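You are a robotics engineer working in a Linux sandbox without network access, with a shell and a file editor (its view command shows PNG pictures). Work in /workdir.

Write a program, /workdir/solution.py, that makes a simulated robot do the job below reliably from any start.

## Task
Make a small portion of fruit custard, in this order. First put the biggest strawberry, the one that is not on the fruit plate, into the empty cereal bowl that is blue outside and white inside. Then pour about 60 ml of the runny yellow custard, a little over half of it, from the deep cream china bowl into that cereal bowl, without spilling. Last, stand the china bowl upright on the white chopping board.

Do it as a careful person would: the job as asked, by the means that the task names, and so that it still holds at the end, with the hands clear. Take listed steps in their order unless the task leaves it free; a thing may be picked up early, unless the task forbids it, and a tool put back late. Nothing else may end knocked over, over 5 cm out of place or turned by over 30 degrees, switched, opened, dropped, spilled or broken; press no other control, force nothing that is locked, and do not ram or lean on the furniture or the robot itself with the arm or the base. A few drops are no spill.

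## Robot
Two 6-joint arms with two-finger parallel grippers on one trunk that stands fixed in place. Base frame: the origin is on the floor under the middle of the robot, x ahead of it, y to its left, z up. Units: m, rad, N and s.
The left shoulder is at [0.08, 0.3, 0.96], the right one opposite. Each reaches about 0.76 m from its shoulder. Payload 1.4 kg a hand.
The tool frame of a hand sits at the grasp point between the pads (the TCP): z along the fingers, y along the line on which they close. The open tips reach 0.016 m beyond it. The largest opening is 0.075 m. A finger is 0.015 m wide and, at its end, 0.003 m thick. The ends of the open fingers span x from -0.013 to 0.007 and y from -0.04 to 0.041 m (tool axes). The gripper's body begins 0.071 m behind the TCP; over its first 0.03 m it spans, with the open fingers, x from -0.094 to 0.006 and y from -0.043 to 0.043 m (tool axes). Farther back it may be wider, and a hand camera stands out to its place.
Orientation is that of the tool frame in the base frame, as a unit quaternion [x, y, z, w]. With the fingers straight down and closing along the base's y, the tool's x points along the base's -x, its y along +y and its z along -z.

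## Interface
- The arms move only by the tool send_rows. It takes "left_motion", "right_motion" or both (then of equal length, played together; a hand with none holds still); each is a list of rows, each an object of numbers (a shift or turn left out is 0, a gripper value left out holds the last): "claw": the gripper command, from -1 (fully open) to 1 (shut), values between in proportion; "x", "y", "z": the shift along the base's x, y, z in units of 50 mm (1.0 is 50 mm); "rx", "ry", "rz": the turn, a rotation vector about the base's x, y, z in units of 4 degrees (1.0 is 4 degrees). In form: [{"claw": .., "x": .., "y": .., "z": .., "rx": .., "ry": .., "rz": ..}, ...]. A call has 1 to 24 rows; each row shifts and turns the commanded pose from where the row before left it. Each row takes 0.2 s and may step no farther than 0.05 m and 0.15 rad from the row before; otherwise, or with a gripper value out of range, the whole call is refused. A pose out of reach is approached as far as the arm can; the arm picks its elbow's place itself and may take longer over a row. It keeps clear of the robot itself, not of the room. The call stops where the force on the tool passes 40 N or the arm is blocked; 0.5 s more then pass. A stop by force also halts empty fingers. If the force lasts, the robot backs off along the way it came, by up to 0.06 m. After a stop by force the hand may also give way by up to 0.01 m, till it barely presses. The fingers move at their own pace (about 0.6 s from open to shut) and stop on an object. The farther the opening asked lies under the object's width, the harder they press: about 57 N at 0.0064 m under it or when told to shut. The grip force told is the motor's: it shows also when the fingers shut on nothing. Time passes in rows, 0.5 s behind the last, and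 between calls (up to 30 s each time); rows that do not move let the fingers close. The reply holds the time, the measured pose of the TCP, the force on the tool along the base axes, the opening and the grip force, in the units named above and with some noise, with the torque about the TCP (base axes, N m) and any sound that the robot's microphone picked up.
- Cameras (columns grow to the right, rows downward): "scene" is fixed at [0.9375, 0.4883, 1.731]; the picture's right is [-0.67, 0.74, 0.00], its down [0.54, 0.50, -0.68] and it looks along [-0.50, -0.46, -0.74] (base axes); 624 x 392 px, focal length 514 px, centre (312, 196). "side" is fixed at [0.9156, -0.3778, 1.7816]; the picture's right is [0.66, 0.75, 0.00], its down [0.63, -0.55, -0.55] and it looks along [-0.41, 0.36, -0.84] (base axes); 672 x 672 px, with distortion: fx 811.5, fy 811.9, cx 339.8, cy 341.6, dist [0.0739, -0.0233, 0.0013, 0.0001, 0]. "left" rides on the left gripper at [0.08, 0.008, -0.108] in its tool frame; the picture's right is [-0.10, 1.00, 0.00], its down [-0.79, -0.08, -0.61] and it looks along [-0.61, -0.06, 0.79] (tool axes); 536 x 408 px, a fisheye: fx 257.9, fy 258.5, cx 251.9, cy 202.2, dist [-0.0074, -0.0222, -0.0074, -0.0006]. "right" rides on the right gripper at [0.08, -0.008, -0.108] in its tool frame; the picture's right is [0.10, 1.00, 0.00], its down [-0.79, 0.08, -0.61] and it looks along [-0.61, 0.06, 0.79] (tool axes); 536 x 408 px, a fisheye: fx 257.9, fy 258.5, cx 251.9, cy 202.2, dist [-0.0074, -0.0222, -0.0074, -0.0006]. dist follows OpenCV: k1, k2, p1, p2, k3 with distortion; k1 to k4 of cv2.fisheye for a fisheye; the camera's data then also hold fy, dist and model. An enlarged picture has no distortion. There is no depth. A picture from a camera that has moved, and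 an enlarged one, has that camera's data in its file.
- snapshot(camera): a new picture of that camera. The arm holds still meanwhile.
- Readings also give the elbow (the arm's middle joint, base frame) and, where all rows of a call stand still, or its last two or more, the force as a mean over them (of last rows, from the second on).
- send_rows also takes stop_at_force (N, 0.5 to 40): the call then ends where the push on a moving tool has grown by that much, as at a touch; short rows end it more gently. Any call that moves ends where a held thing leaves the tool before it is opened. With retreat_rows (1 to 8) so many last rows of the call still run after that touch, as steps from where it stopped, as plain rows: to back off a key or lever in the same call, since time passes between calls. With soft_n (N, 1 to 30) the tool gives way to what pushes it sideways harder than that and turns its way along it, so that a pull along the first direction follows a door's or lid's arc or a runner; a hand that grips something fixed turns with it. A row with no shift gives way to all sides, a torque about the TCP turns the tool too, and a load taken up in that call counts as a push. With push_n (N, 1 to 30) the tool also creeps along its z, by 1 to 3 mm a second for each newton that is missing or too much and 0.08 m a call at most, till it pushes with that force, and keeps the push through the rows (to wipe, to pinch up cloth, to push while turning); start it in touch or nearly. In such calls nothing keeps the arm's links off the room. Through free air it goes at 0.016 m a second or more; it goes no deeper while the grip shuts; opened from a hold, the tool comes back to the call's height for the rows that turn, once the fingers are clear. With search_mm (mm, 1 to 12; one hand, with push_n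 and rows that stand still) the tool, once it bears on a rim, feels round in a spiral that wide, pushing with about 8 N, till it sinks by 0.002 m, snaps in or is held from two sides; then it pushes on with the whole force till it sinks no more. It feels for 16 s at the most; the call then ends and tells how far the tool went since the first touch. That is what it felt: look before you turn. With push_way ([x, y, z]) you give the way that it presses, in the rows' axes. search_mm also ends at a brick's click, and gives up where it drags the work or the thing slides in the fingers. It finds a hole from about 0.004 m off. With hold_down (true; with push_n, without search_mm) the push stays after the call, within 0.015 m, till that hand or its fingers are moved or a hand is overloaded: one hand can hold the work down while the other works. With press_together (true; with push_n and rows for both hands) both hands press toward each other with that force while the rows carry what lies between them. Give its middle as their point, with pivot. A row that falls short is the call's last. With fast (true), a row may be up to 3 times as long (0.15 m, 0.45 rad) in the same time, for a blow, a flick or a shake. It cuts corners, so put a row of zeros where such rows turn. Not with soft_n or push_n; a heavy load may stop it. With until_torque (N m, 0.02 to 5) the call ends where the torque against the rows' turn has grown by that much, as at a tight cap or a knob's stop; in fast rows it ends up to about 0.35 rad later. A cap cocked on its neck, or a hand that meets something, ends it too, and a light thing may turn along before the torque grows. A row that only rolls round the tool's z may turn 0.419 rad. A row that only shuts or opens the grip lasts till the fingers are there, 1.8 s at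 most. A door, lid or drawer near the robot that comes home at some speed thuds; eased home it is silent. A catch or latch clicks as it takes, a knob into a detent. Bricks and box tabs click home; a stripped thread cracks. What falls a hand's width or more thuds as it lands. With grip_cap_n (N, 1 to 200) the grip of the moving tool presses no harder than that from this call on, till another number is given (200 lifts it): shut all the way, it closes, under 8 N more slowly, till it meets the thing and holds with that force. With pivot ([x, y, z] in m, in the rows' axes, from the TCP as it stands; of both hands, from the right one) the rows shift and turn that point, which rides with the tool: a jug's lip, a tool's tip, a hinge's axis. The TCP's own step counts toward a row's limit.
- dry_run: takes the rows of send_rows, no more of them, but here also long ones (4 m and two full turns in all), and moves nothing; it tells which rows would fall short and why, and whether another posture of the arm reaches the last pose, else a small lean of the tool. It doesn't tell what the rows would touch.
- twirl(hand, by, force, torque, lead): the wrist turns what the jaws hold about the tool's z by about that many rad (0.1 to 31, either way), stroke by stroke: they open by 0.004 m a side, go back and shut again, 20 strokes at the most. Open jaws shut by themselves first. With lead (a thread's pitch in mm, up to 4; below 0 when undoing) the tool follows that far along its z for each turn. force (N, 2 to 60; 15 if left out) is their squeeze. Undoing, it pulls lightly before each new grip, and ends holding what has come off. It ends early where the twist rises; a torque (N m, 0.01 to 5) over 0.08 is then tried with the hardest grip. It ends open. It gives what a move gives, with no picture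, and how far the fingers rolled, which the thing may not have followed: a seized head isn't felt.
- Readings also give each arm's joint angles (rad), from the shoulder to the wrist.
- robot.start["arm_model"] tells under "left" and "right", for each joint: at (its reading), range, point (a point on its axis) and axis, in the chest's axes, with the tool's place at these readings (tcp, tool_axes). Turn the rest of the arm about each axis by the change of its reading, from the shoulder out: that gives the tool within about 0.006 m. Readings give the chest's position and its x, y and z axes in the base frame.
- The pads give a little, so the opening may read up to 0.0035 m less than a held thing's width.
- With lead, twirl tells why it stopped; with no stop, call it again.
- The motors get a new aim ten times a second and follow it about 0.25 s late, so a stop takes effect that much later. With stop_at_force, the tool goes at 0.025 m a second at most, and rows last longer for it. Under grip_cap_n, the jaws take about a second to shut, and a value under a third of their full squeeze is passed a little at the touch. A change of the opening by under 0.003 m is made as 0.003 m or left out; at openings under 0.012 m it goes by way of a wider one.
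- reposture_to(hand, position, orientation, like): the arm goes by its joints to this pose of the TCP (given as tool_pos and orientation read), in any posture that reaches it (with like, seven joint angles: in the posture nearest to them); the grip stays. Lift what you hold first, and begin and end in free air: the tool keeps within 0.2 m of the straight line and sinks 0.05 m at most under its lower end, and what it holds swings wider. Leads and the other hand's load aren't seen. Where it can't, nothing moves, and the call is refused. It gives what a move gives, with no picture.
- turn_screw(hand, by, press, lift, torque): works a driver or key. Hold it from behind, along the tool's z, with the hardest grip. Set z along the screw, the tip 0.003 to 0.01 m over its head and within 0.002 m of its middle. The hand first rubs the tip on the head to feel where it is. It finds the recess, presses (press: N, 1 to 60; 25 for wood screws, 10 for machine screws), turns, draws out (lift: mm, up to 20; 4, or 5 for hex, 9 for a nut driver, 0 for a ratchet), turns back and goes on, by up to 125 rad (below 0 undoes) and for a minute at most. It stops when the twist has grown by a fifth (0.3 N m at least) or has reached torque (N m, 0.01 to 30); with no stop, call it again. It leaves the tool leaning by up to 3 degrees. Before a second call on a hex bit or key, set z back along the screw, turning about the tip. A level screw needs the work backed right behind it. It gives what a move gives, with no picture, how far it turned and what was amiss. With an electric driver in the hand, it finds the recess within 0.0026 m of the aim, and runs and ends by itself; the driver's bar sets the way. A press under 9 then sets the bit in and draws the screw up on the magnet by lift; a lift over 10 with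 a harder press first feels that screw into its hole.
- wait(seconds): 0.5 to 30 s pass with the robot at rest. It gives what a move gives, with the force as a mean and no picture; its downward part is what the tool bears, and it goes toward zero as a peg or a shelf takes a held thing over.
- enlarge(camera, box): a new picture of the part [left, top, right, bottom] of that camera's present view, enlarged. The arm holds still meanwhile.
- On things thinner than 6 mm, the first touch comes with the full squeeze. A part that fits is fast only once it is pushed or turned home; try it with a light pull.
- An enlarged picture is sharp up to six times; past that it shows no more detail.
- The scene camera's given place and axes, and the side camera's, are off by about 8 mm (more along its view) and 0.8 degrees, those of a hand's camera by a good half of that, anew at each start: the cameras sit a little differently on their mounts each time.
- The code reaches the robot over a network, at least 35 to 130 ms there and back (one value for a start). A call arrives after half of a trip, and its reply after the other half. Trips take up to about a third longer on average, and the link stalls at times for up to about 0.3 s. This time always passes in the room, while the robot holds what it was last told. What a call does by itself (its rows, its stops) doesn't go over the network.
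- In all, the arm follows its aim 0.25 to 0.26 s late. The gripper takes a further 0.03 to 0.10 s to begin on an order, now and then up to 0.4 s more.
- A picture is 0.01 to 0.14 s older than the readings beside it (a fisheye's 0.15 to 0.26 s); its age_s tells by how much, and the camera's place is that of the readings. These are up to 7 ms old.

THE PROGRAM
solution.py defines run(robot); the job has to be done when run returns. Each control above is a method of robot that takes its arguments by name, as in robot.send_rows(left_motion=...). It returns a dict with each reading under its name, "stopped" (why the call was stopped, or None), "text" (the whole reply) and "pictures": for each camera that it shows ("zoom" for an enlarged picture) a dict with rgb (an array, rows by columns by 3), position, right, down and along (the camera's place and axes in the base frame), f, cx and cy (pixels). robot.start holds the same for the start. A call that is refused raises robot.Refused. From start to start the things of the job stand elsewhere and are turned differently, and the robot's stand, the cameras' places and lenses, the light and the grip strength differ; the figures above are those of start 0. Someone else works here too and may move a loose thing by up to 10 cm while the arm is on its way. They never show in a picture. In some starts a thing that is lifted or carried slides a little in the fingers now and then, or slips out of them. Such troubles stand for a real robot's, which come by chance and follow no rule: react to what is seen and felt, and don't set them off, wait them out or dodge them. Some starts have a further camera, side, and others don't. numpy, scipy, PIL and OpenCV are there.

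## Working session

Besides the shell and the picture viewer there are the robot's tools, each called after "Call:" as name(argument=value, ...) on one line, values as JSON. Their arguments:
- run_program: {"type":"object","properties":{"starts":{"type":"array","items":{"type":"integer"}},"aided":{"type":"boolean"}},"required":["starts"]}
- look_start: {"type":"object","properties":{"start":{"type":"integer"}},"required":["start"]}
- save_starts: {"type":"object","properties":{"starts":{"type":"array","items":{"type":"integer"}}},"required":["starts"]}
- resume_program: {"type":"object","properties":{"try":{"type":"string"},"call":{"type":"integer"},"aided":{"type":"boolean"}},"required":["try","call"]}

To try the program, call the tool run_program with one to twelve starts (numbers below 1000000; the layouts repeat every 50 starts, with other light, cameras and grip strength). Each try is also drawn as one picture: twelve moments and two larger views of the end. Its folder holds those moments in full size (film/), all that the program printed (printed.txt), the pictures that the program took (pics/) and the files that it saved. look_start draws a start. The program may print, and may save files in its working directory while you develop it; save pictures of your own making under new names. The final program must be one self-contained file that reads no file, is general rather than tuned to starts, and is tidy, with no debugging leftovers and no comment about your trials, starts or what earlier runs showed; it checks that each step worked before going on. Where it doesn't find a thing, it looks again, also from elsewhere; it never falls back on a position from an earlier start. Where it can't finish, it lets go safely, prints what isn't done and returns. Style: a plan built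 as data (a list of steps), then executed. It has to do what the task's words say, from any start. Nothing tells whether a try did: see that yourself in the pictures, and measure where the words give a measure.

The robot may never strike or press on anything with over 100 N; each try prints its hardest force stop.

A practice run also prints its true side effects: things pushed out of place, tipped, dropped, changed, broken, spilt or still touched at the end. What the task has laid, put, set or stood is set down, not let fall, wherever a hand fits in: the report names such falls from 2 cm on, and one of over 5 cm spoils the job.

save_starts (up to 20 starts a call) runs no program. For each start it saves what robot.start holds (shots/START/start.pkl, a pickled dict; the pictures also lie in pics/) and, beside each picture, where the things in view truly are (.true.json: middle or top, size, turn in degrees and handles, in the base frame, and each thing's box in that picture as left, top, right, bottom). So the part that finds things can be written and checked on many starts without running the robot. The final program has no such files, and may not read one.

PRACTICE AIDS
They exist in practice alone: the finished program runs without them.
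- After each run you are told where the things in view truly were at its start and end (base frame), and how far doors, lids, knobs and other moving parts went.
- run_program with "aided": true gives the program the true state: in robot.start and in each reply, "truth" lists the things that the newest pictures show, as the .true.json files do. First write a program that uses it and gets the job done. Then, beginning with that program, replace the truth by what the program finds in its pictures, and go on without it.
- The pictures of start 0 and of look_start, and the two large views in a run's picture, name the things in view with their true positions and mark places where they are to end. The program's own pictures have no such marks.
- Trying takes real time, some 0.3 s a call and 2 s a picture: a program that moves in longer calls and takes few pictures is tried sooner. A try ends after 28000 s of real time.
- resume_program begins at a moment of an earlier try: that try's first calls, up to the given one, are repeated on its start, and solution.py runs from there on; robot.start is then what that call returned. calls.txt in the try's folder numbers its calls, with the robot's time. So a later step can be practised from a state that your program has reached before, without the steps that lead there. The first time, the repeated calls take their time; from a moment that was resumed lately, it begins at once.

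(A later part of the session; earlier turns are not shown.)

Call:
run_program(starts=[300676,671326,23902,70000,981961,571275,64931,97115,534358,348475,747537,79819])

```text
start 300676: the program ran to its end; ended at 260 s after 213 calls; force stops 0; side effects: none; picture: runs/072_start300676/film.png
truly, at the start (base frame, m): big strawberry middle [0.563, -0.026, 0.918], turned -87.0 degrees; cereal bowl middle [0.692, 0.005, 0.934], turned -90.0 degrees; deep china bowl middle [0.553, -0.18, 0.926], turned 116.0 degrees; chopping board top [0.619, 0.285, 0.912], turned -91.0 degrees; chopping board middle [0.619, 0.285, 0.906], turned -91.0 degrees; top counter drawer middle [0.732, -0.15, 0.771], slid to 0.0 (shut 0.0, open 0.475); spoon middle [0.782, -0.215, 0.909], turned 85.0 degrees; kitchen scale tare button middle [0.808, 0.389, 0.919], slid to -0.0 (shut 0.0, open 0.002); baking cupboard door middle [0.534, 0.463, 0.506], turned to 0.0 degrees (shut 0.0, open 108.0); second counter drawer middle [0.732, -0.15, 0.629], slid to 0.0 (shut 0.0, open 0.475)
truly, at the end (base frame, m): big strawberry middle [0.662, -0.013, 0.925], turned -58.0 degrees; cereal bowl middle [0.66, -0.01, 0.934], turned -92.0 degrees; deep china bowl middle [0.596, 0.216, 0.938], turned 152.0 degrees; chopping board top [0.619, 0.285, 0.912], turned -91.0 degrees; chopping board middle [0.619, 0.285, 0.906], turned -91.0 degrees
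truly, parts that move: top counter drawer slides from 0 (shut) to 475 (open) mm: 0 at the start, 0 to 0 on the way, 0 at the end; kitchen scale tare button slides from 0 (shut) to 2 (open) mm: -0 at the start, -0 to -0 on the way, -0 at the end; baking cupboard door turns from 0 (shut) to 108 (open) degrees: 0 at the start, 0 to 0 on the way, 0 at the end; second counter drawer slides from 0 (shut) to 475 (open) mm: 0 at the start, 0 to 0 on the way, 0 at the end
Done, with about 59 ml of custard poured.

start 671326: the program ran to its end; ended at 299 s after 245 calls; force stops 0; side effects: spilled 12 ml or g; something was spilt; picture: runs/072_start671326/film.png
truly, at the start (base frame, m): big strawberry middle [0.563, -0.026, 0.918], turned -87.0 degrees; cereal bowl middle [0.692, 0.005, 0.934], turned -90.0 degrees; deep china bowl middle [0.553, -0.18, 0.926], turned 116.0 degrees; chopping board top [0.619, 0.285, 0.912], turned -91.0 degrees; chopping board middle [0.619, 0.285, 0.906], turned -91.0 degrees; top counter drawer middle [0.732, -0.15, 0.771], slid to 0.0 (shut 0.0, open 0.475); spoon middle [0.782, -0.215, 0.909], turned 85.0 degrees; kitchen scale tare button middle [0.808, 0.389, 0.919], slid to -0.0 (shut 0.0, open 0.002); baking cupboard door middle [0.534, 0.463, 0.506], turned to 0.0 degrees (shut 0.0, open 108.0); second counter drawer middle [0.732, -0.15, 0.629], slid to 0.0 (shut 0.0, open 0.475)
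truly, at the end (base frame, m): big strawberry middle [0.683, -0.001, 0.927], turned -86.0 degrees; cereal bowl middle [0.663, -0.012, 0.934], turned -91.0 degrees; deep china bowl middle [0.601, 0.215, 0.938], turned 142.0 degrees; chopping board top [0.619, 0.285, 0.912], turned -91.0 degrees; chopping board middle [0.619, 0.285, 0.906], turned -91.0 degrees
truly, parts that move: top counter drawer slides from 0 (shut) to 475 (open) mm: 0 at the start, 0 to 0 on the way, 0 at the end; kitchen scale tare button slides from 0 (shut) to 2 (open) mm: -0 at the start, -0 to -0 on the way, -0 at the end; baking cupboard door turns from 0 (shut) to 108 (open) degrees: 0 at the start, 0 to 0 on the way, 0 at the end; second counter drawer slides from 0 (shut) to 475 (open) mm: 0 at the start, 0 to 0 on the way, 0 at the end
Trouble while trying to pour 60 ml of custard into the cereal bowl: the right arm was stopped: stopped in row 7 (right hand): the held thing left the tool; the commanded pose is now the measured one.
Done, with about 59 ml of custard poured.

start 23902: the program ran to its end; ended at 154 s after 123 calls; force stops 14, the hardest at 40 N; side effects: none; picture: runs/072_start23902/film.png
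truly, at the start (base frame, m): big strawberry middle [0.556, -0.012, 0.918], turned 117.0 degrees; cereal bowl middle [0.707, -0.028, 0.934], turned -98.0 degrees; deep china bowl middle [0.557, -0.237, 0.926], turned -50.0 degrees; chopping board top [0.615, 0.234, 0.912], turned -81.0 degrees; chopping board middle [0.615, 0.234, 0.906], turned -81.0 degrees; top counter drawer middle [0.732, -0.25, 0.771], slid to 0.0 (shut 0.0, open 0.475); spoon middle [0.782, -0.315, 0.909], turned 85.0 degrees; baking cupboard door middle [0.534, 0.363, 0.506], turned to 0.0 degrees (shut 0.0, open 108.0); second counter drawer middle [0.732, -0.25, 0.629], slid to 0.0 (shut 0.0, open 0.475)
truly, at the end (base frame, m): big strawberry middle [0.56, -0.015, 0.918], turned 122.0 degrees; cereal bowl middle [0.708, -0.075, 0.934], turned -80.0 degrees; deep china bowl middle [0.557, -0.237, 0.926], turned -50.0 degrees; chopping board top [0.615, 0.234, 0.912], turned -81.0 degrees; chopping board middle [0.615, 0.234, 0.906], turned -81.0 degrees; spoon middle [0.782, -0.315, 0.909], turned 85.0 degrees
truly, parts that move: top counter drawer slides from 0 (shut) to 475 (open) mm: 0 at the start, 0 to 0 on the way, 0 at the end; baking cupboard door turns from 0 (shut) to 108 (open) degrees: 0 at the start, 0 to 0 on the way, 0 at the end; second counter drawer slides from 0 (shut) to 475 (open) mm: 0 at the start, 0 to 0 on the way, 0 at the end; kitchen scale tare button slides from 0 (shut) to 2 (open) mm: -0 at the start, -0 to -0 on the way, -0 at the end
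nnot reach into the cereal bowl.
Trouble while trying to put the strawberry into the cereal bowl: the right arm was stopped: stopped in row 3 (right hand): the force on the tool passed its limit at 40 N (the readings are from after the stop); the commanded pose is now the measured one.
Trouble while trying to put the strawberry into the cereal bowl: the right arm was stopped: stopped in row 2 (right hand): the force on the tool passed its limit at 40 N (the readings are from after the stop); the commanded pose is now the measured one.
Trouble while trying to put the strawberry into the cereal bowl: the right arm was stopped: stopped in row 3 (right hand): the force on the tool passed its limit at 40 N (the readings are from after the stop); the commanded pose is now the measured one.
Trouble while trying to put the strawberry into the cereal bowl: the right arm was stopped: stopped in row 3 (right hand): the force on the tool passed its limit at 40 N (the readings are from after the stop); the commanded pose is now the measured one.
Trouble while trying to put the strawberry into the cereal bowl: the right arm was stopped: stopped in row 1 (right hand): the force on the tool passed its limit at 40 N (the readings are from after the stop); the commanded pose is now the measured one.
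Trouble while trying to put the strawberry into the cereal bowl: the right arm was stopped: stopped in row 2 (right hand): the force on the tool passed its limit at 40 N (the readings are from after the stop); the commanded pose is now the measured one.
Trouble while trying to put the strawberry into the cereal bowl: the right arm was stopped: stopped in row 2 (right hand): the force on the tool passed its limit at 40 N (the readings are from after the stop); the commanded pose is now the measured one.
Trouble while trying to put the strawberry into the cereal bowl: the right arm was stopped: stopped in row 3 (right hand): the force on the tool passed its limit at 40 N (the readings are from after the stop); the commanded pose is now the measured one.
Trouble while trying to clear the hands: the right arm was stopped: stopped in row 2 (right hand): the force on the tool passed its limit at 40 N (the readings are from after the stop); the commanded pose is now the measured one.
Not done: put the strawberry into the cereal bowl.
Not done: pour 60 ml of custard into the cereal bowl.
Not done: stand the china bowl on the chopping board.
Not done: leave the cereal bowl in its place.

start 70000: the program ran to its end; ended at 362 s after 291 calls; force stops 0; side effects: none; picture: runs/072_start70000/film.png
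truly, at the start (base frame, m): big strawberry middle [0.505, -0.17, 0.918], turned -6.0 degrees; cereal bowl middle [0.646, -0.075, 0.934], turned 9.0 degrees; deep china bowl middle [0.555, -0.327, 0.926], turned -87.0 degrees; chopping board top [0.566, 0.301, 0.912], turned -70.0 degrees; chopping board middle [0.566, 0.301, 0.906], turned -70.0 degrees; top counter drawer middle [0.682, -0.25, 0.771], slid to 0.0 (shut 0.0, open 0.475); spoon middle [0.732, -0.315, 0.909], turned 85.0 degrees; second counter drawer middle [0.682, -0.25, 0.629], slid to 0.0 (shut 0.0, open 0.475); baking cupboard door middle [0.484, 0.363, 0.506], turned to 0.0 degrees (shut 0.0, open 108.0); glass sugar bowl middle [0.82, -0.188, 0.926], turned -90.0 degrees
truly, at the end (base frame, m): big strawberry middle [0.667, -0.075, 0.927], turned -35.0 degrees; cereal bowl middle [0.646, -0.075, 0.934], turned 9.0 degrees; deep china bowl middle [0.58, 0.25, 0.938], turned -35.0 degrees; chopping board top [0.566, 0.301, 0.912], turned -70.0 degrees; chopping board middle [0.566, 0.301, 0.906], turned -70.0 degrees; spoon middle [0.732, -0.315, 0.909], turned 85.0 degrees; top counter drawer middle [0.682, -0.25, 0.771], slid to 0.0 (shut 0.0, open 0.475)
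truly, parts that move: top counter drawer slides from 0 (shut) to 475 (open) mm: 0 at the start, 0 to 0 on the way, 0 at the end; second counter drawer slides from 0 (shut) to 475 (open) mm: 0 at the start, 0 to 0 on the way, 0 at the end; baking cupboard door turns from 0 (shut) to 108 (open) degrees: 0 at the start, 0 to 0 on the way, 0 at the end; kitchen scale tare button slides from 0 (shut) to 2 (open) mm: -0 at the start, -0 to -0 on the way, -0 at the end
Trouble while trying to pour 60 ml of custard into the cereal bowl: the china bowl has slid too far in the fingers.
Trouble while trying to stand the china bowl on the chopping board: the grip on the china bowl gives way.
Trouble while trying to stand the china bowl on the chopping board: the grip on the china bowl gives way.
Done, with about 59 ml of custard poured.

start 981961: the program ran to its end; ended at 336 s after 255 calls; force stops 0; side effects: none; picture: runs/072_start981961/film.png
truly, at the start (base frame, m): big strawberry middle [0.463, 0.007, 0.918], turned -122.0 degrees; cereal bowl middle [0.724, 0.017, 0.934], turned 79.0 degrees; deep china bowl middle [0.613, -0.214, 0.926], turned -54.0 degrees; chopping board top [0.583, 0.285, 0.912], turned 99.0 degrees; chopping board middle [0.583, 0.285, 0.906], turned 99.0 degrees; top counter drawer middle [0.682, -0.2, 0.771], slid to 0.0 (shut 0.0, open 0.475); spoon middle [0.732, -0.265, 0.909], turned 85.0 degrees; kitchen scale tare button middle [0.758, 0.339, 0.919], slid to -0.0 (shut 0.0, open 0.002); second counter drawer middle [0.682, -0.2, 0.629], slid to 0.0 (shut 0.0, open 0.475); baking cupboard door middle [0.484, 0.413, 0.506], turned to 0.0 degrees (shut 0.0, open 108.0)
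truly, at the end (base frame, m): big strawberry middle [0.709, -0.003, 0.926], turned -162.0 degrees; cereal bowl middle [0.697, 0.005, 0.934], turned 80.0 degrees; deep china bowl middle [0.555, 0.181, 0.938], turned -30.0 degrees; chopping board top [0.583, 0.285, 0.912], turned 99.0 degrees; chopping board middle [0.583, 0.285, 0.906], turned 99.0 degrees; spoon middle [0.732, -0.265, 0.909], turned 85.0 degrees; kitchen scale tare button middle [0.758, 0.339, 0.919], slid to -0.0 (shut 0.0, open 0.002); top counter drawer middle [0.682, -0.2, 0.771], slid to 0.0 (shut 0.0, open 0.475)
truly, parts that move: top counter drawer slides from 0 (shut) to 475 (open) mm: 0 at the start, 0 to 0 on the way, 0 at the end; kitchen scale tare button slides from 0 (shut) to 2 (open) mm: -0 at the start, -0 to -0 on the way, -0 at the end; second counter drawer slides from 0 (shut) to 475 (open) mm: 0 at the start, 0 to 0 on the way, 0 at the end; baking cupboard door turns from 0 (shut) to 108 (open) degrees: 0 at the start, 0 to 0 on the way, 0 at the end
Trouble while trying to put the strawberry into the cereal bowl: the fingers get no good hold of the strawberry.
Trouble while trying to put the strawberry into the cereal bowl: the fingers get no good hold of the strawberry.
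Done, with about 59 ml of custard poured.

start 571275: the program ran to its end; ended at 269 s after 225 calls; force stops 0; side effects: none; picture: runs/072_start571275/film.png
truly, at the start (base frame, m): big strawberry middle [0.58, -0.135, 0.918], turned 0.0 degrees; cereal bowl middle [0.689, 0.024, 0.934], turned -95.0 degrees; deep china bowl middle [0.436, -0.203, 0.926], turned 83.0 degrees; chopping board top [0.492, 0.361, 0.912], turned -106.0 degrees; chopping board middle [0.492, 0.361, 0.906], turned -106.0 degrees; top counter drawer middle [0.632, -0.2, 0.771], slid to 0.0 (shut 0.0, open 0.475); kitchen scale tare button middle [0.708, 0.339, 0.919], slid to -0.0 (shut 0.0, open 0.002); baking cupboard door middle [0.434, 0.413, 0.506], turned to 0.0 degrees (shut 0.0, open 108.0); spoon middle [0.682, -0.265, 0.909], turned 85.0 degrees
truly, at the end (base frame, m): big strawberry middle [0.688, 0.025, 0.928], turned 42.0 degrees; cereal bowl middle [0.665, 0.013, 0.934], turned -99.0 degrees; deep china bowl middle [0.426, 0.278, 0.938], turned 112.0 degrees; chopping board top [0.492, 0.361, 0.912], turned -106.0 degrees; chopping board middle [0.492, 0.361, 0.906], turned -106.0 degrees; kitchen scale tare button middle [0.708, 0.339, 0.919], slid to -0.0 (shut 0.0, open 0.002)
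truly, parts that move: top counter drawer slides from 0 (shut) to 475 (open) mm: 0 at the start, 0 to 0 on the way, 0 at the end; kitchen scale tare button slides from 0 (shut) to 2 (open) mm: -0 at the start, -0 to -0 on the way, -0 at the end; baking cupboard door turns from 0 (shut) to 108 (open) degrees: 0 at the start, 0 to 0 on the way, 0 at the end; second counter drawer slides from 0 (shut) to 475 (open) mm: 0 at the start, 0 to 0 on the way, 0 at the end
Done, with about 58 ml of custard poured.

start 64931: the program ran to its end; ended at 199 s after 166 calls; force stops 0; side effects: none; picture: runs/072_start64931/film.png
truly, at the start (base frame, m): big strawberry middle [0.413, -0.089, 0.918], turned 123.0 degrees; cereal bowl middle [0.537, -0.063, 0.934], turned -85.0 degrees; deep china bowl middle [0.454, -0.324, 0.926], turned 24.0 degrees; chopping board top [0.438, 0.228, 0.912], turned -78.0 degrees; top counter drawer middle [0.582, -0.25, 0.771], slid to 0.0 (shut 0.0, open 0.475); chopping board middle [0.438, 0.228, 0.906], turned -78.0 degrees; spoon middle [0.632, -0.315, 0.909], turned 85.0 degrees; second counter drawer middle [0.582, -0.25, 0.629], slid to 0.0 (shut 0.0, open 0.475); glass sugar bowl middle [0.72, -0.188, 0.926], turned -90.0 degrees
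truly, at the end (base frame, m): big strawberry middle [0.544, -0.147, 0.926], turned 169.0 degrees; cereal bowl middle [0.528, -0.15, 0.934], turned -85.0 degrees; deep china bowl middle [0.471, 0.167, 0.938], turned 65.0 degrees; chopping board top [0.438, 0.228, 0.912], turned -78.0 degrees; spoon middle [0.632, -0.315, 0.909], turned 85.0 degrees; top counter drawer middle [0.582, -0.25, 0.771], slid to 0.0 (shut 0.0, open 0.475)
truly, parts that move: top counter drawer slides from 0 (shut) to 475 (open) mm: 0 at the start, 0 to 0 on the way, 0 at the end; second counter drawer slides from 0 (shut) to 475 (open) mm: 0 at the start, 0 to 0 on the way, 0 at the end; kitchen scale tare button slides from 0 (shut) to 2 (open) mm: -0 at the start, -0 to -0 on the way, -0 at the end
Done, with about 59 ml of custard poured.

start 97115: the program ran to its end; ended at 204 s after 164 calls; force stops 0; side effects: none; picture: runs/072_start97115/film.png
truly, at the start (base frame, m): big strawberry middle [0.468, 0.062, 0.918], turned 60.0 degrees; cereal bowl middle [0.672, 0.03, 0.934], turned 171.0 degrees; deep china bowl middle [0.579, -0.267, 0.926], turned 157.0 degrees; chopping board top [0.58, 0.291, 0.912], turned 90.0 degrees; chopping board middle [0.58, 0.291, 0.906], turned 90.0 degrees; top counter drawer middle [0.682, -0.2, 0.771], slid to 0.0 (shut 0.0, open 0.475); spoon middle [0.732, -0.265, 0.909], turned 85.0 degrees; kitchen scale tare button middle [0.758, 0.339, 0.919], slid to -0.0 (shut 0.0, open 0.002); second counter drawer middle [0.682, -0.2, 0.629], slid to 0.0 (shut 0.0, open 0.475); baking cupboard door middle [0.484, 0.413, 0.506], turned to 0.0 degrees (shut 0.0, open 108.0)
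truly, at the end (base frame, m): big strawberry middle [0.66, 0.027, 0.926], turned 38.0 degrees; cereal bowl middle [0.643, 0.019, 0.934], turned 167.0 degrees; deep china bowl middle [0.539, 0.19, 0.938], turned -160.0 degrees; chopping board top [0.58, 0.291, 0.912], turned 91.0 degrees; chopping board middle [0.58, 0.291, 0.906], turned 91.0 degrees; spoon middle [0.732, -0.265, 0.909], turned 85.0 degrees; kitchen scale tare button middle [0.758, 0.339, 0.919], slid to -0.0 (shut 0.0, open 0.002); top counter drawer middle [0.682, -0.2, 0.771], slid to 0.0 (shut 0.0, open 0.475)
truly, parts that move: top counter drawer slides from 0 (shut) to 475 (open) mm: 0 at the start, 0 to 0 on the way, 0 at the end; kitchen scale tare button slides from 0 (shut) to 2 (open) mm: -0 at the start, -0 to -0 on the way, -0 at the end; second counter drawer slides from 0 (shut) to 475 (open) mm: 0 at the start, 0 to 0 on the way, 0 at the end; baking cupboard door turns from 0 (shut) to 108 (open) degrees: 0 at the start, 0 to 0 on the way, 0 at the end
Done, with about 56 ml of custard poured.

start 534358: the program ran to its end; ended at 190 s after 145 calls; force stops 0; side effects: none; picture: runs/072_start534358/film.png
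truly, at the start (base frame, m): big strawberry middle [0.414, -0.075, 0.918], turned 47.0 degrees; cereal bowl middle [0.625, -0.105, 0.934], turned 89.0 degrees; deep china bowl middle [0.559, -0.3, 0.926], turned -102.0 degrees; chopping board top [0.509, 0.219, 0.912], turned 96.0 degrees; chopping board middle [0.509, 0.219, 0.906], turned 96.0 degrees; top counter drawer middle [0.632, -0.25, 0.771], slid to 0.0 (shut 0.0, open 0.475); spoon middle [0.682, -0.315, 0.909], turned 85.0 degrees; kitchen scale tare button middle [0.708, 0.289, 0.919], slid to -0.0 (shut 0.0, open 0.002); baking cupboard door middle [0.434, 0.363, 0.506], turned to 0.0 degrees (shut 0.0, open 108.0); second counter drawer middle [0.632, -0.25, 0.629], slid to 0.0 (shut 0.0, open 0.475)
truly, at the end (base frame, m): big strawberry middle [0.647, -0.099, 0.928], turned 34.0 degrees; cereal bowl middle [0.625, -0.105, 0.934], turned 89.0 degrees; deep china bowl middle [0.543, 0.149, 0.938], turned -63.0 degrees; chopping board top [0.509, 0.219, 0.912], turned 96.0 degrees; chopping board middle [0.509, 0.219, 0.906], turned 96.0 degrees; spoon middle [0.682, -0.315, 0.909], turned 85.0 degrees; top counter drawer middle [0.632, -0.25, 0.771], slid to 0.0 (shut 0.0, open 0.475); kitchen scale tare button middle [0.708, 0.289, 0.919], slid to -0.0 (shut 0.0, open 0.002)
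truly, parts that move: top counter drawer slides from 0 (shut) to 475 (open) mm: 0 at the start, 0 to 0 on the way, 0 at the end; kitchen scale tare button slides from 0 (shut) to 2 (open) mm: -0 at the start, -0 to -0 on the way, -0 at the end; baking cupboard door turns from 0 (shut) to 108 (open) degrees: 0 at the start, 0 to 0 on the way, 0 at the end; second counter drawer slides from 0 (shut) to 475 (open) mm: 0 at the start, 0 to 0 on the way, 0 at the end
Done, with about 61 ml of custard poured.

start 348475: the program ran to its end; ended at 229 s after 184 calls; force stops 0; side effects: none; picture: runs/072_start348475/film.png
truly, at the start (base frame, m): big strawberry middle [0.58, -0.135, 0.918], turned 0.0 degrees; cereal bowl middle [0.689, 0.024, 0.934], turned -95.0 degrees; deep china bowl middle [0.436, -0.203, 0.926], turned 83.0 degrees; chopping board top [0.492, 0.361, 0.912], turned -106.0 degrees; chopping board middle [0.492, 0.361, 0.906], turned -106.0 degrees; top counter drawer middle [0.632, -0.2, 0.771], slid to 0.0 (shut 0.0, open 0.475); kitchen scale tare button middle [0.708, 0.339, 0.919], slid to -0.0 (shut 0.0, open 0.002); baking cupboard door middle [0.434, 0.413, 0.506], turned to 0.0 degrees (shut 0.0, open 108.0); spoon middle [0.682, -0.265, 0.909], turned 85.0 degrees
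truly, at the end (base frame, m): big strawberry middle [0.661, -0.016, 0.925], turned -114.0 degrees; cereal bowl middle [0.656, 0.007, 0.934], turned -96.0 degrees; deep china bowl middle [0.439, 0.288, 0.938], turned 128.0 degrees; chopping board top [0.492, 0.361, 0.912], turned -106.0 degrees; chopping board middle [0.492, 0.361, 0.906], turned -106.0 degrees; kitchen scale tare button middle [0.708, 0.339, 0.919], slid to -0.0 (shut 0.0, open 0.002)
truly, parts that move: top counter drawer slides from 0 (shut) to 475 (open) mm: 0 at the start, 0 to 0 on the way, 0 at the end; kitchen scale tare button slides from 0 (shut) to 2 (open) mm: -0 at the start, -0 to -0 on the way, -0 at the end; baking cupboard door turns from 0 (shut) to 108 (open) degrees: 0 at the start, 0 to 0 on the way, 0 at the end; second counter drawer slides from 0 (shut) to 475 (open) mm: 0 at the start, 0 to 0 on the way, 0 at the end
Done, with about 58 ml of custard poured.

start 747537: the program ran to its end; ended at 167 s after 125 calls; force stops 0; side effects: none; picture: runs/072_start747537/film.png
truly, at the start (base frame, m): big strawberry middle [0.496, 0.068, 0.918], turned 42.0 degrees; cereal bowl middle [0.601, -0.057, 0.934], turned -2.0 degrees; deep china bowl middle [0.454, -0.266, 0.926], turned -61.0 degrees; chopping board top [0.512, 0.349, 0.912], turned 90.0 degrees; chopping board middle [0.512, 0.349, 0.906], turned 90.0 degrees; top counter drawer middle [0.632, -0.25, 0.771], slid to 0.0 (shut 0.0, open 0.475); spoon middle [0.682, -0.315, 0.909], turned 85.0 degrees; kitchen scale tare button middle [0.708, 0.289, 0.919], slid to -0.0 (shut 0.0, open 0.002); baking cupboard door middle [0.434, 0.363, 0.506], turned to 0.0 degrees (shut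 0.0, open 108.0); second counter drawer middle [0.632, -0.25, 0.629], slid to 0.0 (shut 0.0, open 0.475)
truly, at the end (base frame, m): big strawberry middle [0.605, -0.051, 0.926], turned 25.0 degrees; cereal bowl middle [0.601, -0.057, 0.934], turned -2.0 degrees; deep china bowl middle [0.475, 0.255, 0.938], turned -6.0 degrees; chopping board top [0.512, 0.349, 0.912], turned 90.0 degrees; chopping board middle [0.512, 0.349, 0.906], turned 90.0 degrees; spoon middle [0.682, -0.315, 0.909], turned 85.0 degrees; top counter drawer middle [0.632, -0.25, 0.771], slid to 0.0 (shut 0.0, open 0.475); kitchen scale tare button middle [0.708, 0.289, 0.919], slid to -0.0 (shut 0.0, open 0.002)
truly, parts that move: top counter drawer slides from 0 (shut) to 475 (open) mm: 0 at the start, 0 to 0 on the way, 0 at the end; kitchen scale tare button slides from 0 (shut) to 2 (open) mm: -0 at the start, -0 to -0 on the way, -0 at the end; baking cupboard door turns from 0 (shut) to 108 (open) degrees: 0 at the start, 0 to 0 on the way, 0 at the end; second counter drawer slides from 0 (shut) to 475 (open) mm: 0 at the start, 0 to 0 on the way, 0 at the end
Done, with about 58 ml of custard poured.

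start 79819: the program ran to its end; ended at 215 s after 165 calls; force stops 0; side effects: none; picture: runs/072_start79819/film.png
truly, at the start (base frame, m): big strawberry middle [0.449, -0.061, 0.918], turned -171.0 degrees; cereal bowl middle [0.669, -0.08, 0.934], turned 84.0 degrees; deep china bowl middle [0.529, -0.371, 0.926], turned 52.0 degrees; chopping board top [0.554, 0.222, 0.912], turned -87.0 degrees; chopping board middle [0.554, 0.222, 0.906], turned -87.0 degrees; top counter drawer middle [0.632, -0.3, 0.771], slid to 0.0 (shut 0.0, open 0.475); spoon middle [0.682, -0.365, 0.909], turned 85.0 degrees; baking cupboard door middle [0.434, 0.313, 0.506], turned to 0.0 degrees (shut 0.0, open 108.0); kitchen scale tare button middle [0.708, 0.239, 0.919], slid to -0.0 (shut 0.0, open 0.002); second counter drawer middle [0.632, -0.3, 0.629], slid to 0.0 (shut 0.0, open 0.475)
truly, at the end (base frame, m): big strawberry middle [0.688, -0.077, 0.926], turned 166.0 degrees; cereal bowl middle [0.67, -0.08, 0.934], turned 84.0 degrees; deep china bowl middle [0.543, 0.161, 0.938], turned 98.0 degrees; chopping board top [0.554, 0.222, 0.912], turned -87.0 degrees; chopping board middle [0.554, 0.222, 0.906], turned -87.0 degrees; spoon middle [0.682, -0.365, 0.909], turned 85.0 degrees; top counter drawer middle [0.632, -0.3, 0.771], slid to 0.0 (shut 0.0, open 0.475)
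truly, parts that move: top counter drawer slides from 0 (shut) to 475 (open) mm: 0 at the start, 0 to 0 on the way, 0 at the end; baking cupboard door turns from 0 (shut) to 108 (open) degrees: 0 at the start, 0 to 0 on the way, 0 at the end; kitchen scale tare button slides from 0 (shut) to 2 (open) mm: -0 at the start, -0 to -0 on the way, -0 at the end; second counter drawer slides from 0 (shut) to 475 (open) mm: 0 at the start, 0 to 0 on the way, 0 at the end
Done, with about 59 ml of custard poured.
```

View /workdir/runs/072_start23902/film.png

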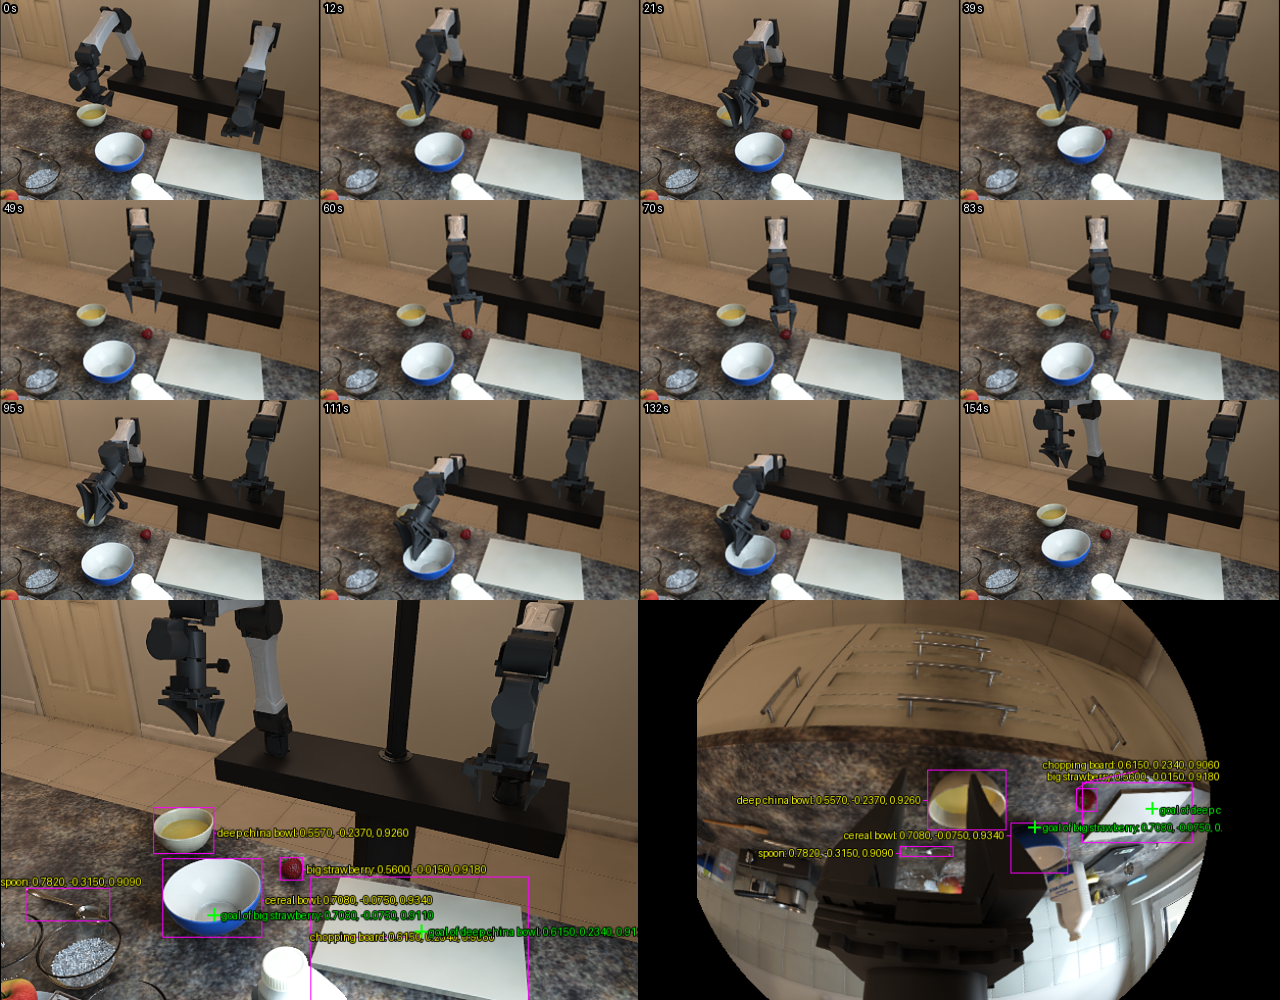

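```bash
cd /workdir && cut -c1-220 runs/072_start23902/log.txt | head -120; cat runs/072_start23902/printed.txt | head -8
```

```text
   0.0 cwd /workdir/runs/072_start23902
   0.0 STEP find the things call 0
   0.0      find_board 001_scene [620.0 236.0 912.0] tilt 90.0 sup 1.02
   0.0      find_board 002_side [608.0 228.0 912.0] tilt 90.0 sup 0.61
   0.0      find_berry 001_scene [562.0 -5.4 918.6] tilt 0.0 sup 1.00
   0.0      find_berry 002_side [550.3 -15.9 918.4] tilt 0.0 sup 1.00
   0.0      find_cereal 001_scene [702.9 -28.0 963.9] tilt 1.1 sup 1.00
   0.0      find_cereal 002_side [698.8 -26.2 963.7] tilt 0.9 sup 0.75
   0.0      find_china 001_scene [558.7 -231.6 952.7] tilt 0.6 sup 0.86
   0.0      find_china 002_side [551.2 -239.4 954.1] tilt 0.4 sup 0.92
   0.0 STEP result True
   0.0 STEP put the strawberry into the cereal bowl call 2
   6.7   swing (calls 4-4) left at [370.7 299.5 1031.8] dq [ 0.    0.02 -0.02  0.01 -0.   -0.  ]
   6.7   before open [399.9 -299.0 885.9] w 0.0750   
   7.6     rim_grip_pose [697.2 -97.9 958.0] pitch 61 roll 16 rel [-6.2 -69.7 -10.0]
  12.3   swing (calls 7-7) right at [625.9 -122.1 1045.8] dq [-0.01 -0.01 -0.05  0.09 -0.03  0.  ]
  13.4   settle (calls 8-8) right to [632.4 -118.5 1038.0] miss [1.0 0.9 3.0] [ 0.3 -0.7 -0.2] elbow 1.23
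  13.4      find_cereal 009_right [712.4 -19.9 999.2] tilt 5.9 sup 0.88
  13.4   level_by (calls 10-9) right lean [ 2.8  4.8 -2. ] shift [0.0 0.0 -19.6]
  13.4     rim_grip_pose [702.2 -91.9 958.0] pitch 57 roll 16 rel [-5.8 -69.8 -10.0]
  14.6   swing (calls 10-10) right at [635.3 -112.2 1029.5] dq [ 0.   -0.01  0.04 -0.02  0.01 -0.01]
  15.3   settle (calls 11-11) right to [637.5 -112.9 1038.0] miss [-0.8 0.3 -0.0] [-0.3 -0.3 -0.1] elbow 1.19
  15.3      find_cereal 012_right [707.6 -24.9 970.6] tilt 0.3 sup 0.78
  15.3   level_by (calls 13-12) right lean [ 2.9  4.8 -2.3] shift [0.0 0.0 -21.6]
  15.3      find_china 013_scene [556.6 -233.5 950.6] tilt 0.5 sup 0.87
  15.3      find_china 014_side [550.7 -238.6 952.9] tilt 0.2 sup 1.00
  15.3     rim_grip_pose [701.4 -95.1 958.0] pitch 57 roll 16 rel [-6.1 -69.7 -10.0]
  21.1   settle (calls 15-18) right to [672.1 -104.4 1014.0] miss [-0.3 0.1 -3.7] [-0.2  0.2  0.2] elbow 1.00 trail [1.7 2.4 3.9] [0.9 0.6 -5.2] [0.3 0.4 -13.3]
  21.1      find_cereal 019_right [704.9 -24.0 969.9] tilt 0.6 sup 0.77
  21.1   level_by (calls 20-19) right lean [ 2.6  4.5 -1.9] shift [0.0 0.0 -24.4]
  21.1      find_china 020_scene None
  21.1      find_china 021_side [550.7 -238.6 952.9] tilt 0.4 sup 1.00
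  21.1     rim_grip_pose [699.3 -93.4 958.0] pitch 57 roll 16 rel [-5.9 -69.8 -10.0]
  25.8   settle (calls 22-25) right to [670.0 -102.9 1014.0] miss [-0.1 -0.4 -1.7] [-0.  -0.  -0.1] elbow 0.98 trail [1.2 -1.8 2.8] [-0.7 -0.9 4.8] [0.1 -2.1 4.9]
  28.7   come_down (calls 26-27) miss [0.1 0.6 -0.0]
  30.1    WIDTH call 28 send_rows 0.038 -> 0.004 [0.7009, -0.092, 0.9848]
  30.1   shut (calls 28-28) right at [700.9 -92.0 960.4] width 0.0040 force 53.3
  33.8   before open [666.3 -106.6 960.4] w 0.0040   
  34.8    WIDTH call 31 send_rows 0.004 -> 0.034 [0.6633, -0.1076, 0.9803]
  38.1   settle (calls 32-33) right to [645.3 -113.3 1000.4] miss [-0.9 -1.0 0.9] [-0.1  0.1  0.2] elbow 1.30
  42.0   swing (calls 35-35) right at [370.9 -294.3 1016.1] dq [ 0.01 -0.   -0.04  0.02 -0.    0.02]
  42.0      find_cereal 036_scene [672.6 -38.6 965.0] tilt 1.2 sup 1.00
  42.0      find_cereal 037_side [667.7 -38.6 964.7] tilt 0.8 sup 0.78
  43.0   swing (calls 38-38) right at [367.1 -298.9 1007.9] dq [ 0.   -0.   -0.    0.01 -0.    0.  ]
  43.0      find_berry 039_scene [550.7 -6.6 916.3] tilt 0.0 sup 1.00
  43.0      find_berry 040_side [551.7 -12.6 918.3] tilt 0.0 sup 1.00
  43.0      find_cereal 039_scene [667.3 -40.6 965.0] tilt 1.2 sup 1.00
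  43.0      find_cereal 040_side [669.1 -34.9 964.6] tilt 0.8 sup 0.78
  43.0      find_china 039_scene [551.9 -234.9 951.3] tilt 0.4 sup 0.88
  43.0      find_china 040_side [552.3 -235.2 953.2] tilt 0.4 sup 0.99
  43.0   before open [367.1 -298.9 1007.9] w 0.0340   
  46.5     berry_grip_pose [549.4 -10.0 920.8] pitch 45 roll 0 rel [-2.6 -1.0 2.8]
  49.4   swing (calls 42-42) right at [546.7 -13.8 1008.3] dq [-0.   -0.02  0.03 -0.01 -0.   -0.01]
  50.1   settle (calls 43-43) right to [549.4 -10.0 1005.8] miss [0.9 -1.4 0.2] [ 0.1 -0.1 -0.1] elbow 1.07
  50.1      find_berry 044_right [547.9 -6.9 915.0] tilt 0.0 sup 1.00
  50.1   level_by (calls 45-44) right lean [ 2.6  4.5 -1.9] shift [0.0 0.0 -21.4]
  50.1      find_berry 045_scene [557.1 -7.2 918.9] tilt 0.0 sup 1.00
  50.1      find_berry 046_side [551.9 -13.0 918.6] tilt 0.0 sup 1.00
  50.1      find_cereal 045_scene [747.2 -33.9 965.3] tilt 1.1 sup 1.00
  50.1      find_cereal 046_side [753.7 -22.3 962.6] tilt 0.7 sup 0.72
  50.1      find_china 045_scene [542.8 -234.8 950.5] tilt 0.3 sup 0.84
  50.1      find_china 046_side [548.6 -229.7 953.1] tilt 0.5 sup 0.99
  50.1     berry_grip_pose [545.7 -8.2 921.1] pitch 40 roll 0 rel [-2.2 -1.3 3.1]
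  53.7   swing (calls 47-47) right at [547.6 -5.8 1008.5] dq [ 0.    0.   -0.   -0.01  0.01  0.01]
  54.5   settle (calls 48-48) right to [545.7 -8.2 1006.1] miss [0.5 -0.3 0.1] [-0.3  0.1  0.1] elbow 0.86
  54.5      find_berry 049_right [551.6 -10.0 917.0] tilt 0.0 sup 1.00
  54.5   level_by (calls 50-49) right lean [ 2.6  4.5 -1.9] shift [0.0 0.0 -20.3]
  54.5      find_berry 050_scene [548.4 -6.6 918.6] tilt 0.0 sup 1.00
  54.5      find_berry 051_side [548.1 -7.3 918.5] tilt 0.0 sup 1.00
  54.5      find_cereal 050_scene [751.0 -37.2 965.1] tilt 1.1 sup 1.00
  54.5      find_cereal 051_side [757.4 -25.6 962.6] tilt 0.7 sup 0.72
  54.5      find_china 050_scene [546.7 -237.9 950.5] tilt 0.3 sup 0.86
  54.5      find_china 051_side [552.3 -233.1 953.3] tilt 0.4 sup 0.99
  54.5     berry_grip_pose [549.4 -11.4 921.1] pitch 40 roll 0 rel [-2.2 -1.3 3.1]
  59.7   settle (calls 52-53) right to [549.4 -11.4 961.1] miss [-0.4 -0.0 -2.1] [-0.1  0.4  0.1] elbow 1.11
  59.7      find_berry 054_right [552.3 -7.1 914.7] tilt 0.0 sup 1.00
  59.7   level_by (calls 55-54) right lean [ 2.6  4.5 -1.9] shift [0.0 0.0 -17.0]
  59.7      find_berry 055_scene [552.3 -9.6 918.6] tilt 0.0 sup 1.00
  59.7      find_berry 056_side [557.1 -12.7 913.0] tilt 0.0 sup 1.00
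  59.7      find_cereal 055_scene [752.2 -33.8 965.7] tilt 1.0 sup 1.00
  59.7      find_cereal 056_side [750.2 -14.7 962.5] tilt 0.7 sup 0.76
  59.7      find_china 055_scene [547.0 -235.4 950.0] tilt 0.2 sup 0.83
  59.7      find_china 056_side [545.2 -222.3 953.3] tilt 0.6 sup 0.99
  59.7     berry_grip_pose [550.1 -8.4 921.1] pitch 40 roll 0 rel [-2.2 -1.3 3.1]
  63.0   settle (calls 57-57) right to [550.1 -8.4 961.1] miss [-0.8 -1.1 2.1] [ 0.1 -0.1 -0. ] elbow 1.11
  66.5   come_down (calls 58-60) miss [-1.3 -1.2 1.8]
  70.1   shut (calls 61-61) right at [549.2 -9.7 921.7] width 0.0382 force 1.5
  72.3     berry_release_pose [670.6 -59.0 949.2] pitch 54 roll 0 rel [-40.2 -15.9 -18.8]
  75.1   swing (calls 63-63) right at [626.8 -69.4 1021.0] dq [ 0.01  0.03 -0.03  0.03  0.01 -0.  ]
  76.1   settle (calls 64-64) right to [627.7 -75.9 1033.0] miss [-0.6 -2.3 -0.0] [-0.   0.1 -0.3] elbow 1.00
  76.1      find_cereal 065_right [766.3 -36.6 974.2] tilt 2.6 sup 0.81
  76.1   level_by (calls 66-65) right lean [1.3 5.6 0. ] shift [0.0 0.0 -19.8]
  76.1      find_china 066_scene [548.7 -233.7 951.7] tilt 0.4 sup 0.89
  76.1      find_china 067_side [545.1 -222.1 953.1] tilt 0.3 sup 1.00
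  76.1     berry_grip_pose [550.1 -8.4 921.1] pitch 40 roll 0 rel [-2.2 -1.3 3.1]
  79.8   swing (calls 68-68) right at [549.5 -8.3 1020.5] dq [-0.   -0.03  0.   -0.01 -0.01  0.01]
  82.9   come_down (calls 69-69) miss [-0.9 -1.0 -1.1]
  82.9   before open [549.2 -9.4 920.0] w 0.0382   
  87.1   settle (calls 71-72) right to [530.3 -20.6 960.0] miss [-0.5 -0.3 0.2] [-0.1 -0.  -0. ] elbow 1.30
  89.0   swing (calls 74-74) left at [368.4 300.2 1031.3] dq [ 0.  0. -0. -0.  0. -0.]
  89.0   before open [506.9 -33.8 998.1] w 0.0682   
  91.6     rim_grip_pose [750.5 -103.4 958.0] pitch 65 roll 16 rel [-13.8 -68.6 -10.0]
  94.0   swing (calls 76-76) right at [685.1 -119.8 1048.2] dq [ 0.   -0.   -0.03  0.02 -0.   -0.01]
  94.9   settle (calls 77-77) right to [685.1 -122.0 1038.0] miss [0.5 1.3 1.1] [-0.  -0.3  0.2] elbow 1.03
  94.9      find_cereal 078_right [759.3 -27.6 976.5] tilt 4.0 sup 0.72
  94.9   level_by (calls 79-78) right lean [ 2.4  4.3 -3.5] shift [0.0 0.0 -22.9]
  94.9      find_china 079_scene None
  94.9      find_china 080_side [545.0 -222.0 952.9] tilt 0.3 sup 1.00
  94.9     rim_grip_pose [746.6 -100.8 958.0] pitch 65 roll 16 rel [-13.4 -68.7 -10.0]
  98.7   settle (calls 81-82) right to [717.0 -109.4 1014.0] miss [0.5 0.2 1.2] [ 0.1 -0.2 -0.2] elbow 0.77
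  98.7      find_cereal 083_right [762.3 -29.9 968.5] tilt 0.8 sup 0.75
  98.7   level_by (calls 84-83) right lean [ 2.   4.1 -2.8] shift [0.0 0.0 -24.8]
  98.7      find_china 084_scene None
  98.7      find_china 085_side [545.1 -222.1 953.1] tilt 0.4 sup 1.00
  98.7     rim_grip_pose [749.3 -98.0 958.0] pitch 65 roll 16 rel [-13.3 -68.7 -10.0]
 101.0   settle (calls 86-86) right to [719.7 -106.6 1014.0] miss [-0.1 -1.6 0.0] [ 0.6  0.1 -0.1] elbow 0.70
 104.7    ! call 88 stopped in row 2 (right hand): the force on the tool passed its limit at 40 N (the readings are from after the stop); the commanded pose is now the measured one ['stops so far: 1, the hardest at 40 N'
 106.8   X come_down Trouble('the right arm was stopped: stopped in row 2 (right hand): the force on the tool passed its limit at 40 N (the readings are from after the stop); the commanded pose is now the measured one')
 107.7    ! call 90 stopped in row 3 (right hand): the force on the tool passed its limit at 40 N (the readings are from after the stop); the commanded pose is now the measured one ['right hand out of reach, approached a
 110.8    ! call 92 stopped in row 2 (right hand): the force on the tool passed its limit at 40 N (the readings are from after the stop); the commanded pose is now the measured one ['right hand out of reach, approached a
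Trouble while trying to put the strawberry into the cereal bowl: the right hand cannot reach into the cereal bowl.
Trouble while trying to put the strawberry into the cereal bowl: the right arm was stopped: stopped in row 3 (right hand): the force on the tool passed its limit at 40 N (the readings are from after the stop); the commanded pose is now the measured one.
Trouble while trying to put the strawberry into the cereal bowl: the right arm was stopped: stopped in row 2 (right hand): the force on the tool passed its limit at 40 N (the readings are from after the stop); the commanded pose is now the measured one.
Trouble while trying to put the strawberry into the cereal bowl: the right arm was stopped: stopped in row 3 (right hand): the force on the tool passed its limit at 40 N (the readings are from after the stop); the commanded pose is now the measured one.
Trouble while trying to put the strawberry into the cereal bowl: the right arm was stopped: stopped in row 3 (right hand): the force on the tool passed its limit at 40 N (the readings are from after the stop); the commanded pose is now the measured one.
Trouble while trying to put the strawberry into the cereal bowl: the right arm was stopped: stopped in row 1 (right hand): the force on the tool passed its limit at 40 N (the readings are from after the stop); the commanded pose is now the measured one.
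Trouble while trying to put the strawberry into the cereal bowl: the right arm was stopped: stopped in row 2 (right hand): the force on the tool passed its limit at 40 N (the readings are from after the stop); the commanded pose is now the measured one.
Trouble while trying to put the strawberry into the cereal bowl: the right arm was stopped: stopped in row 2 (right hand): the force on the tool passed its limit at 40 N (the readings are from after the stop); the commanded pose is now the measured one.
```

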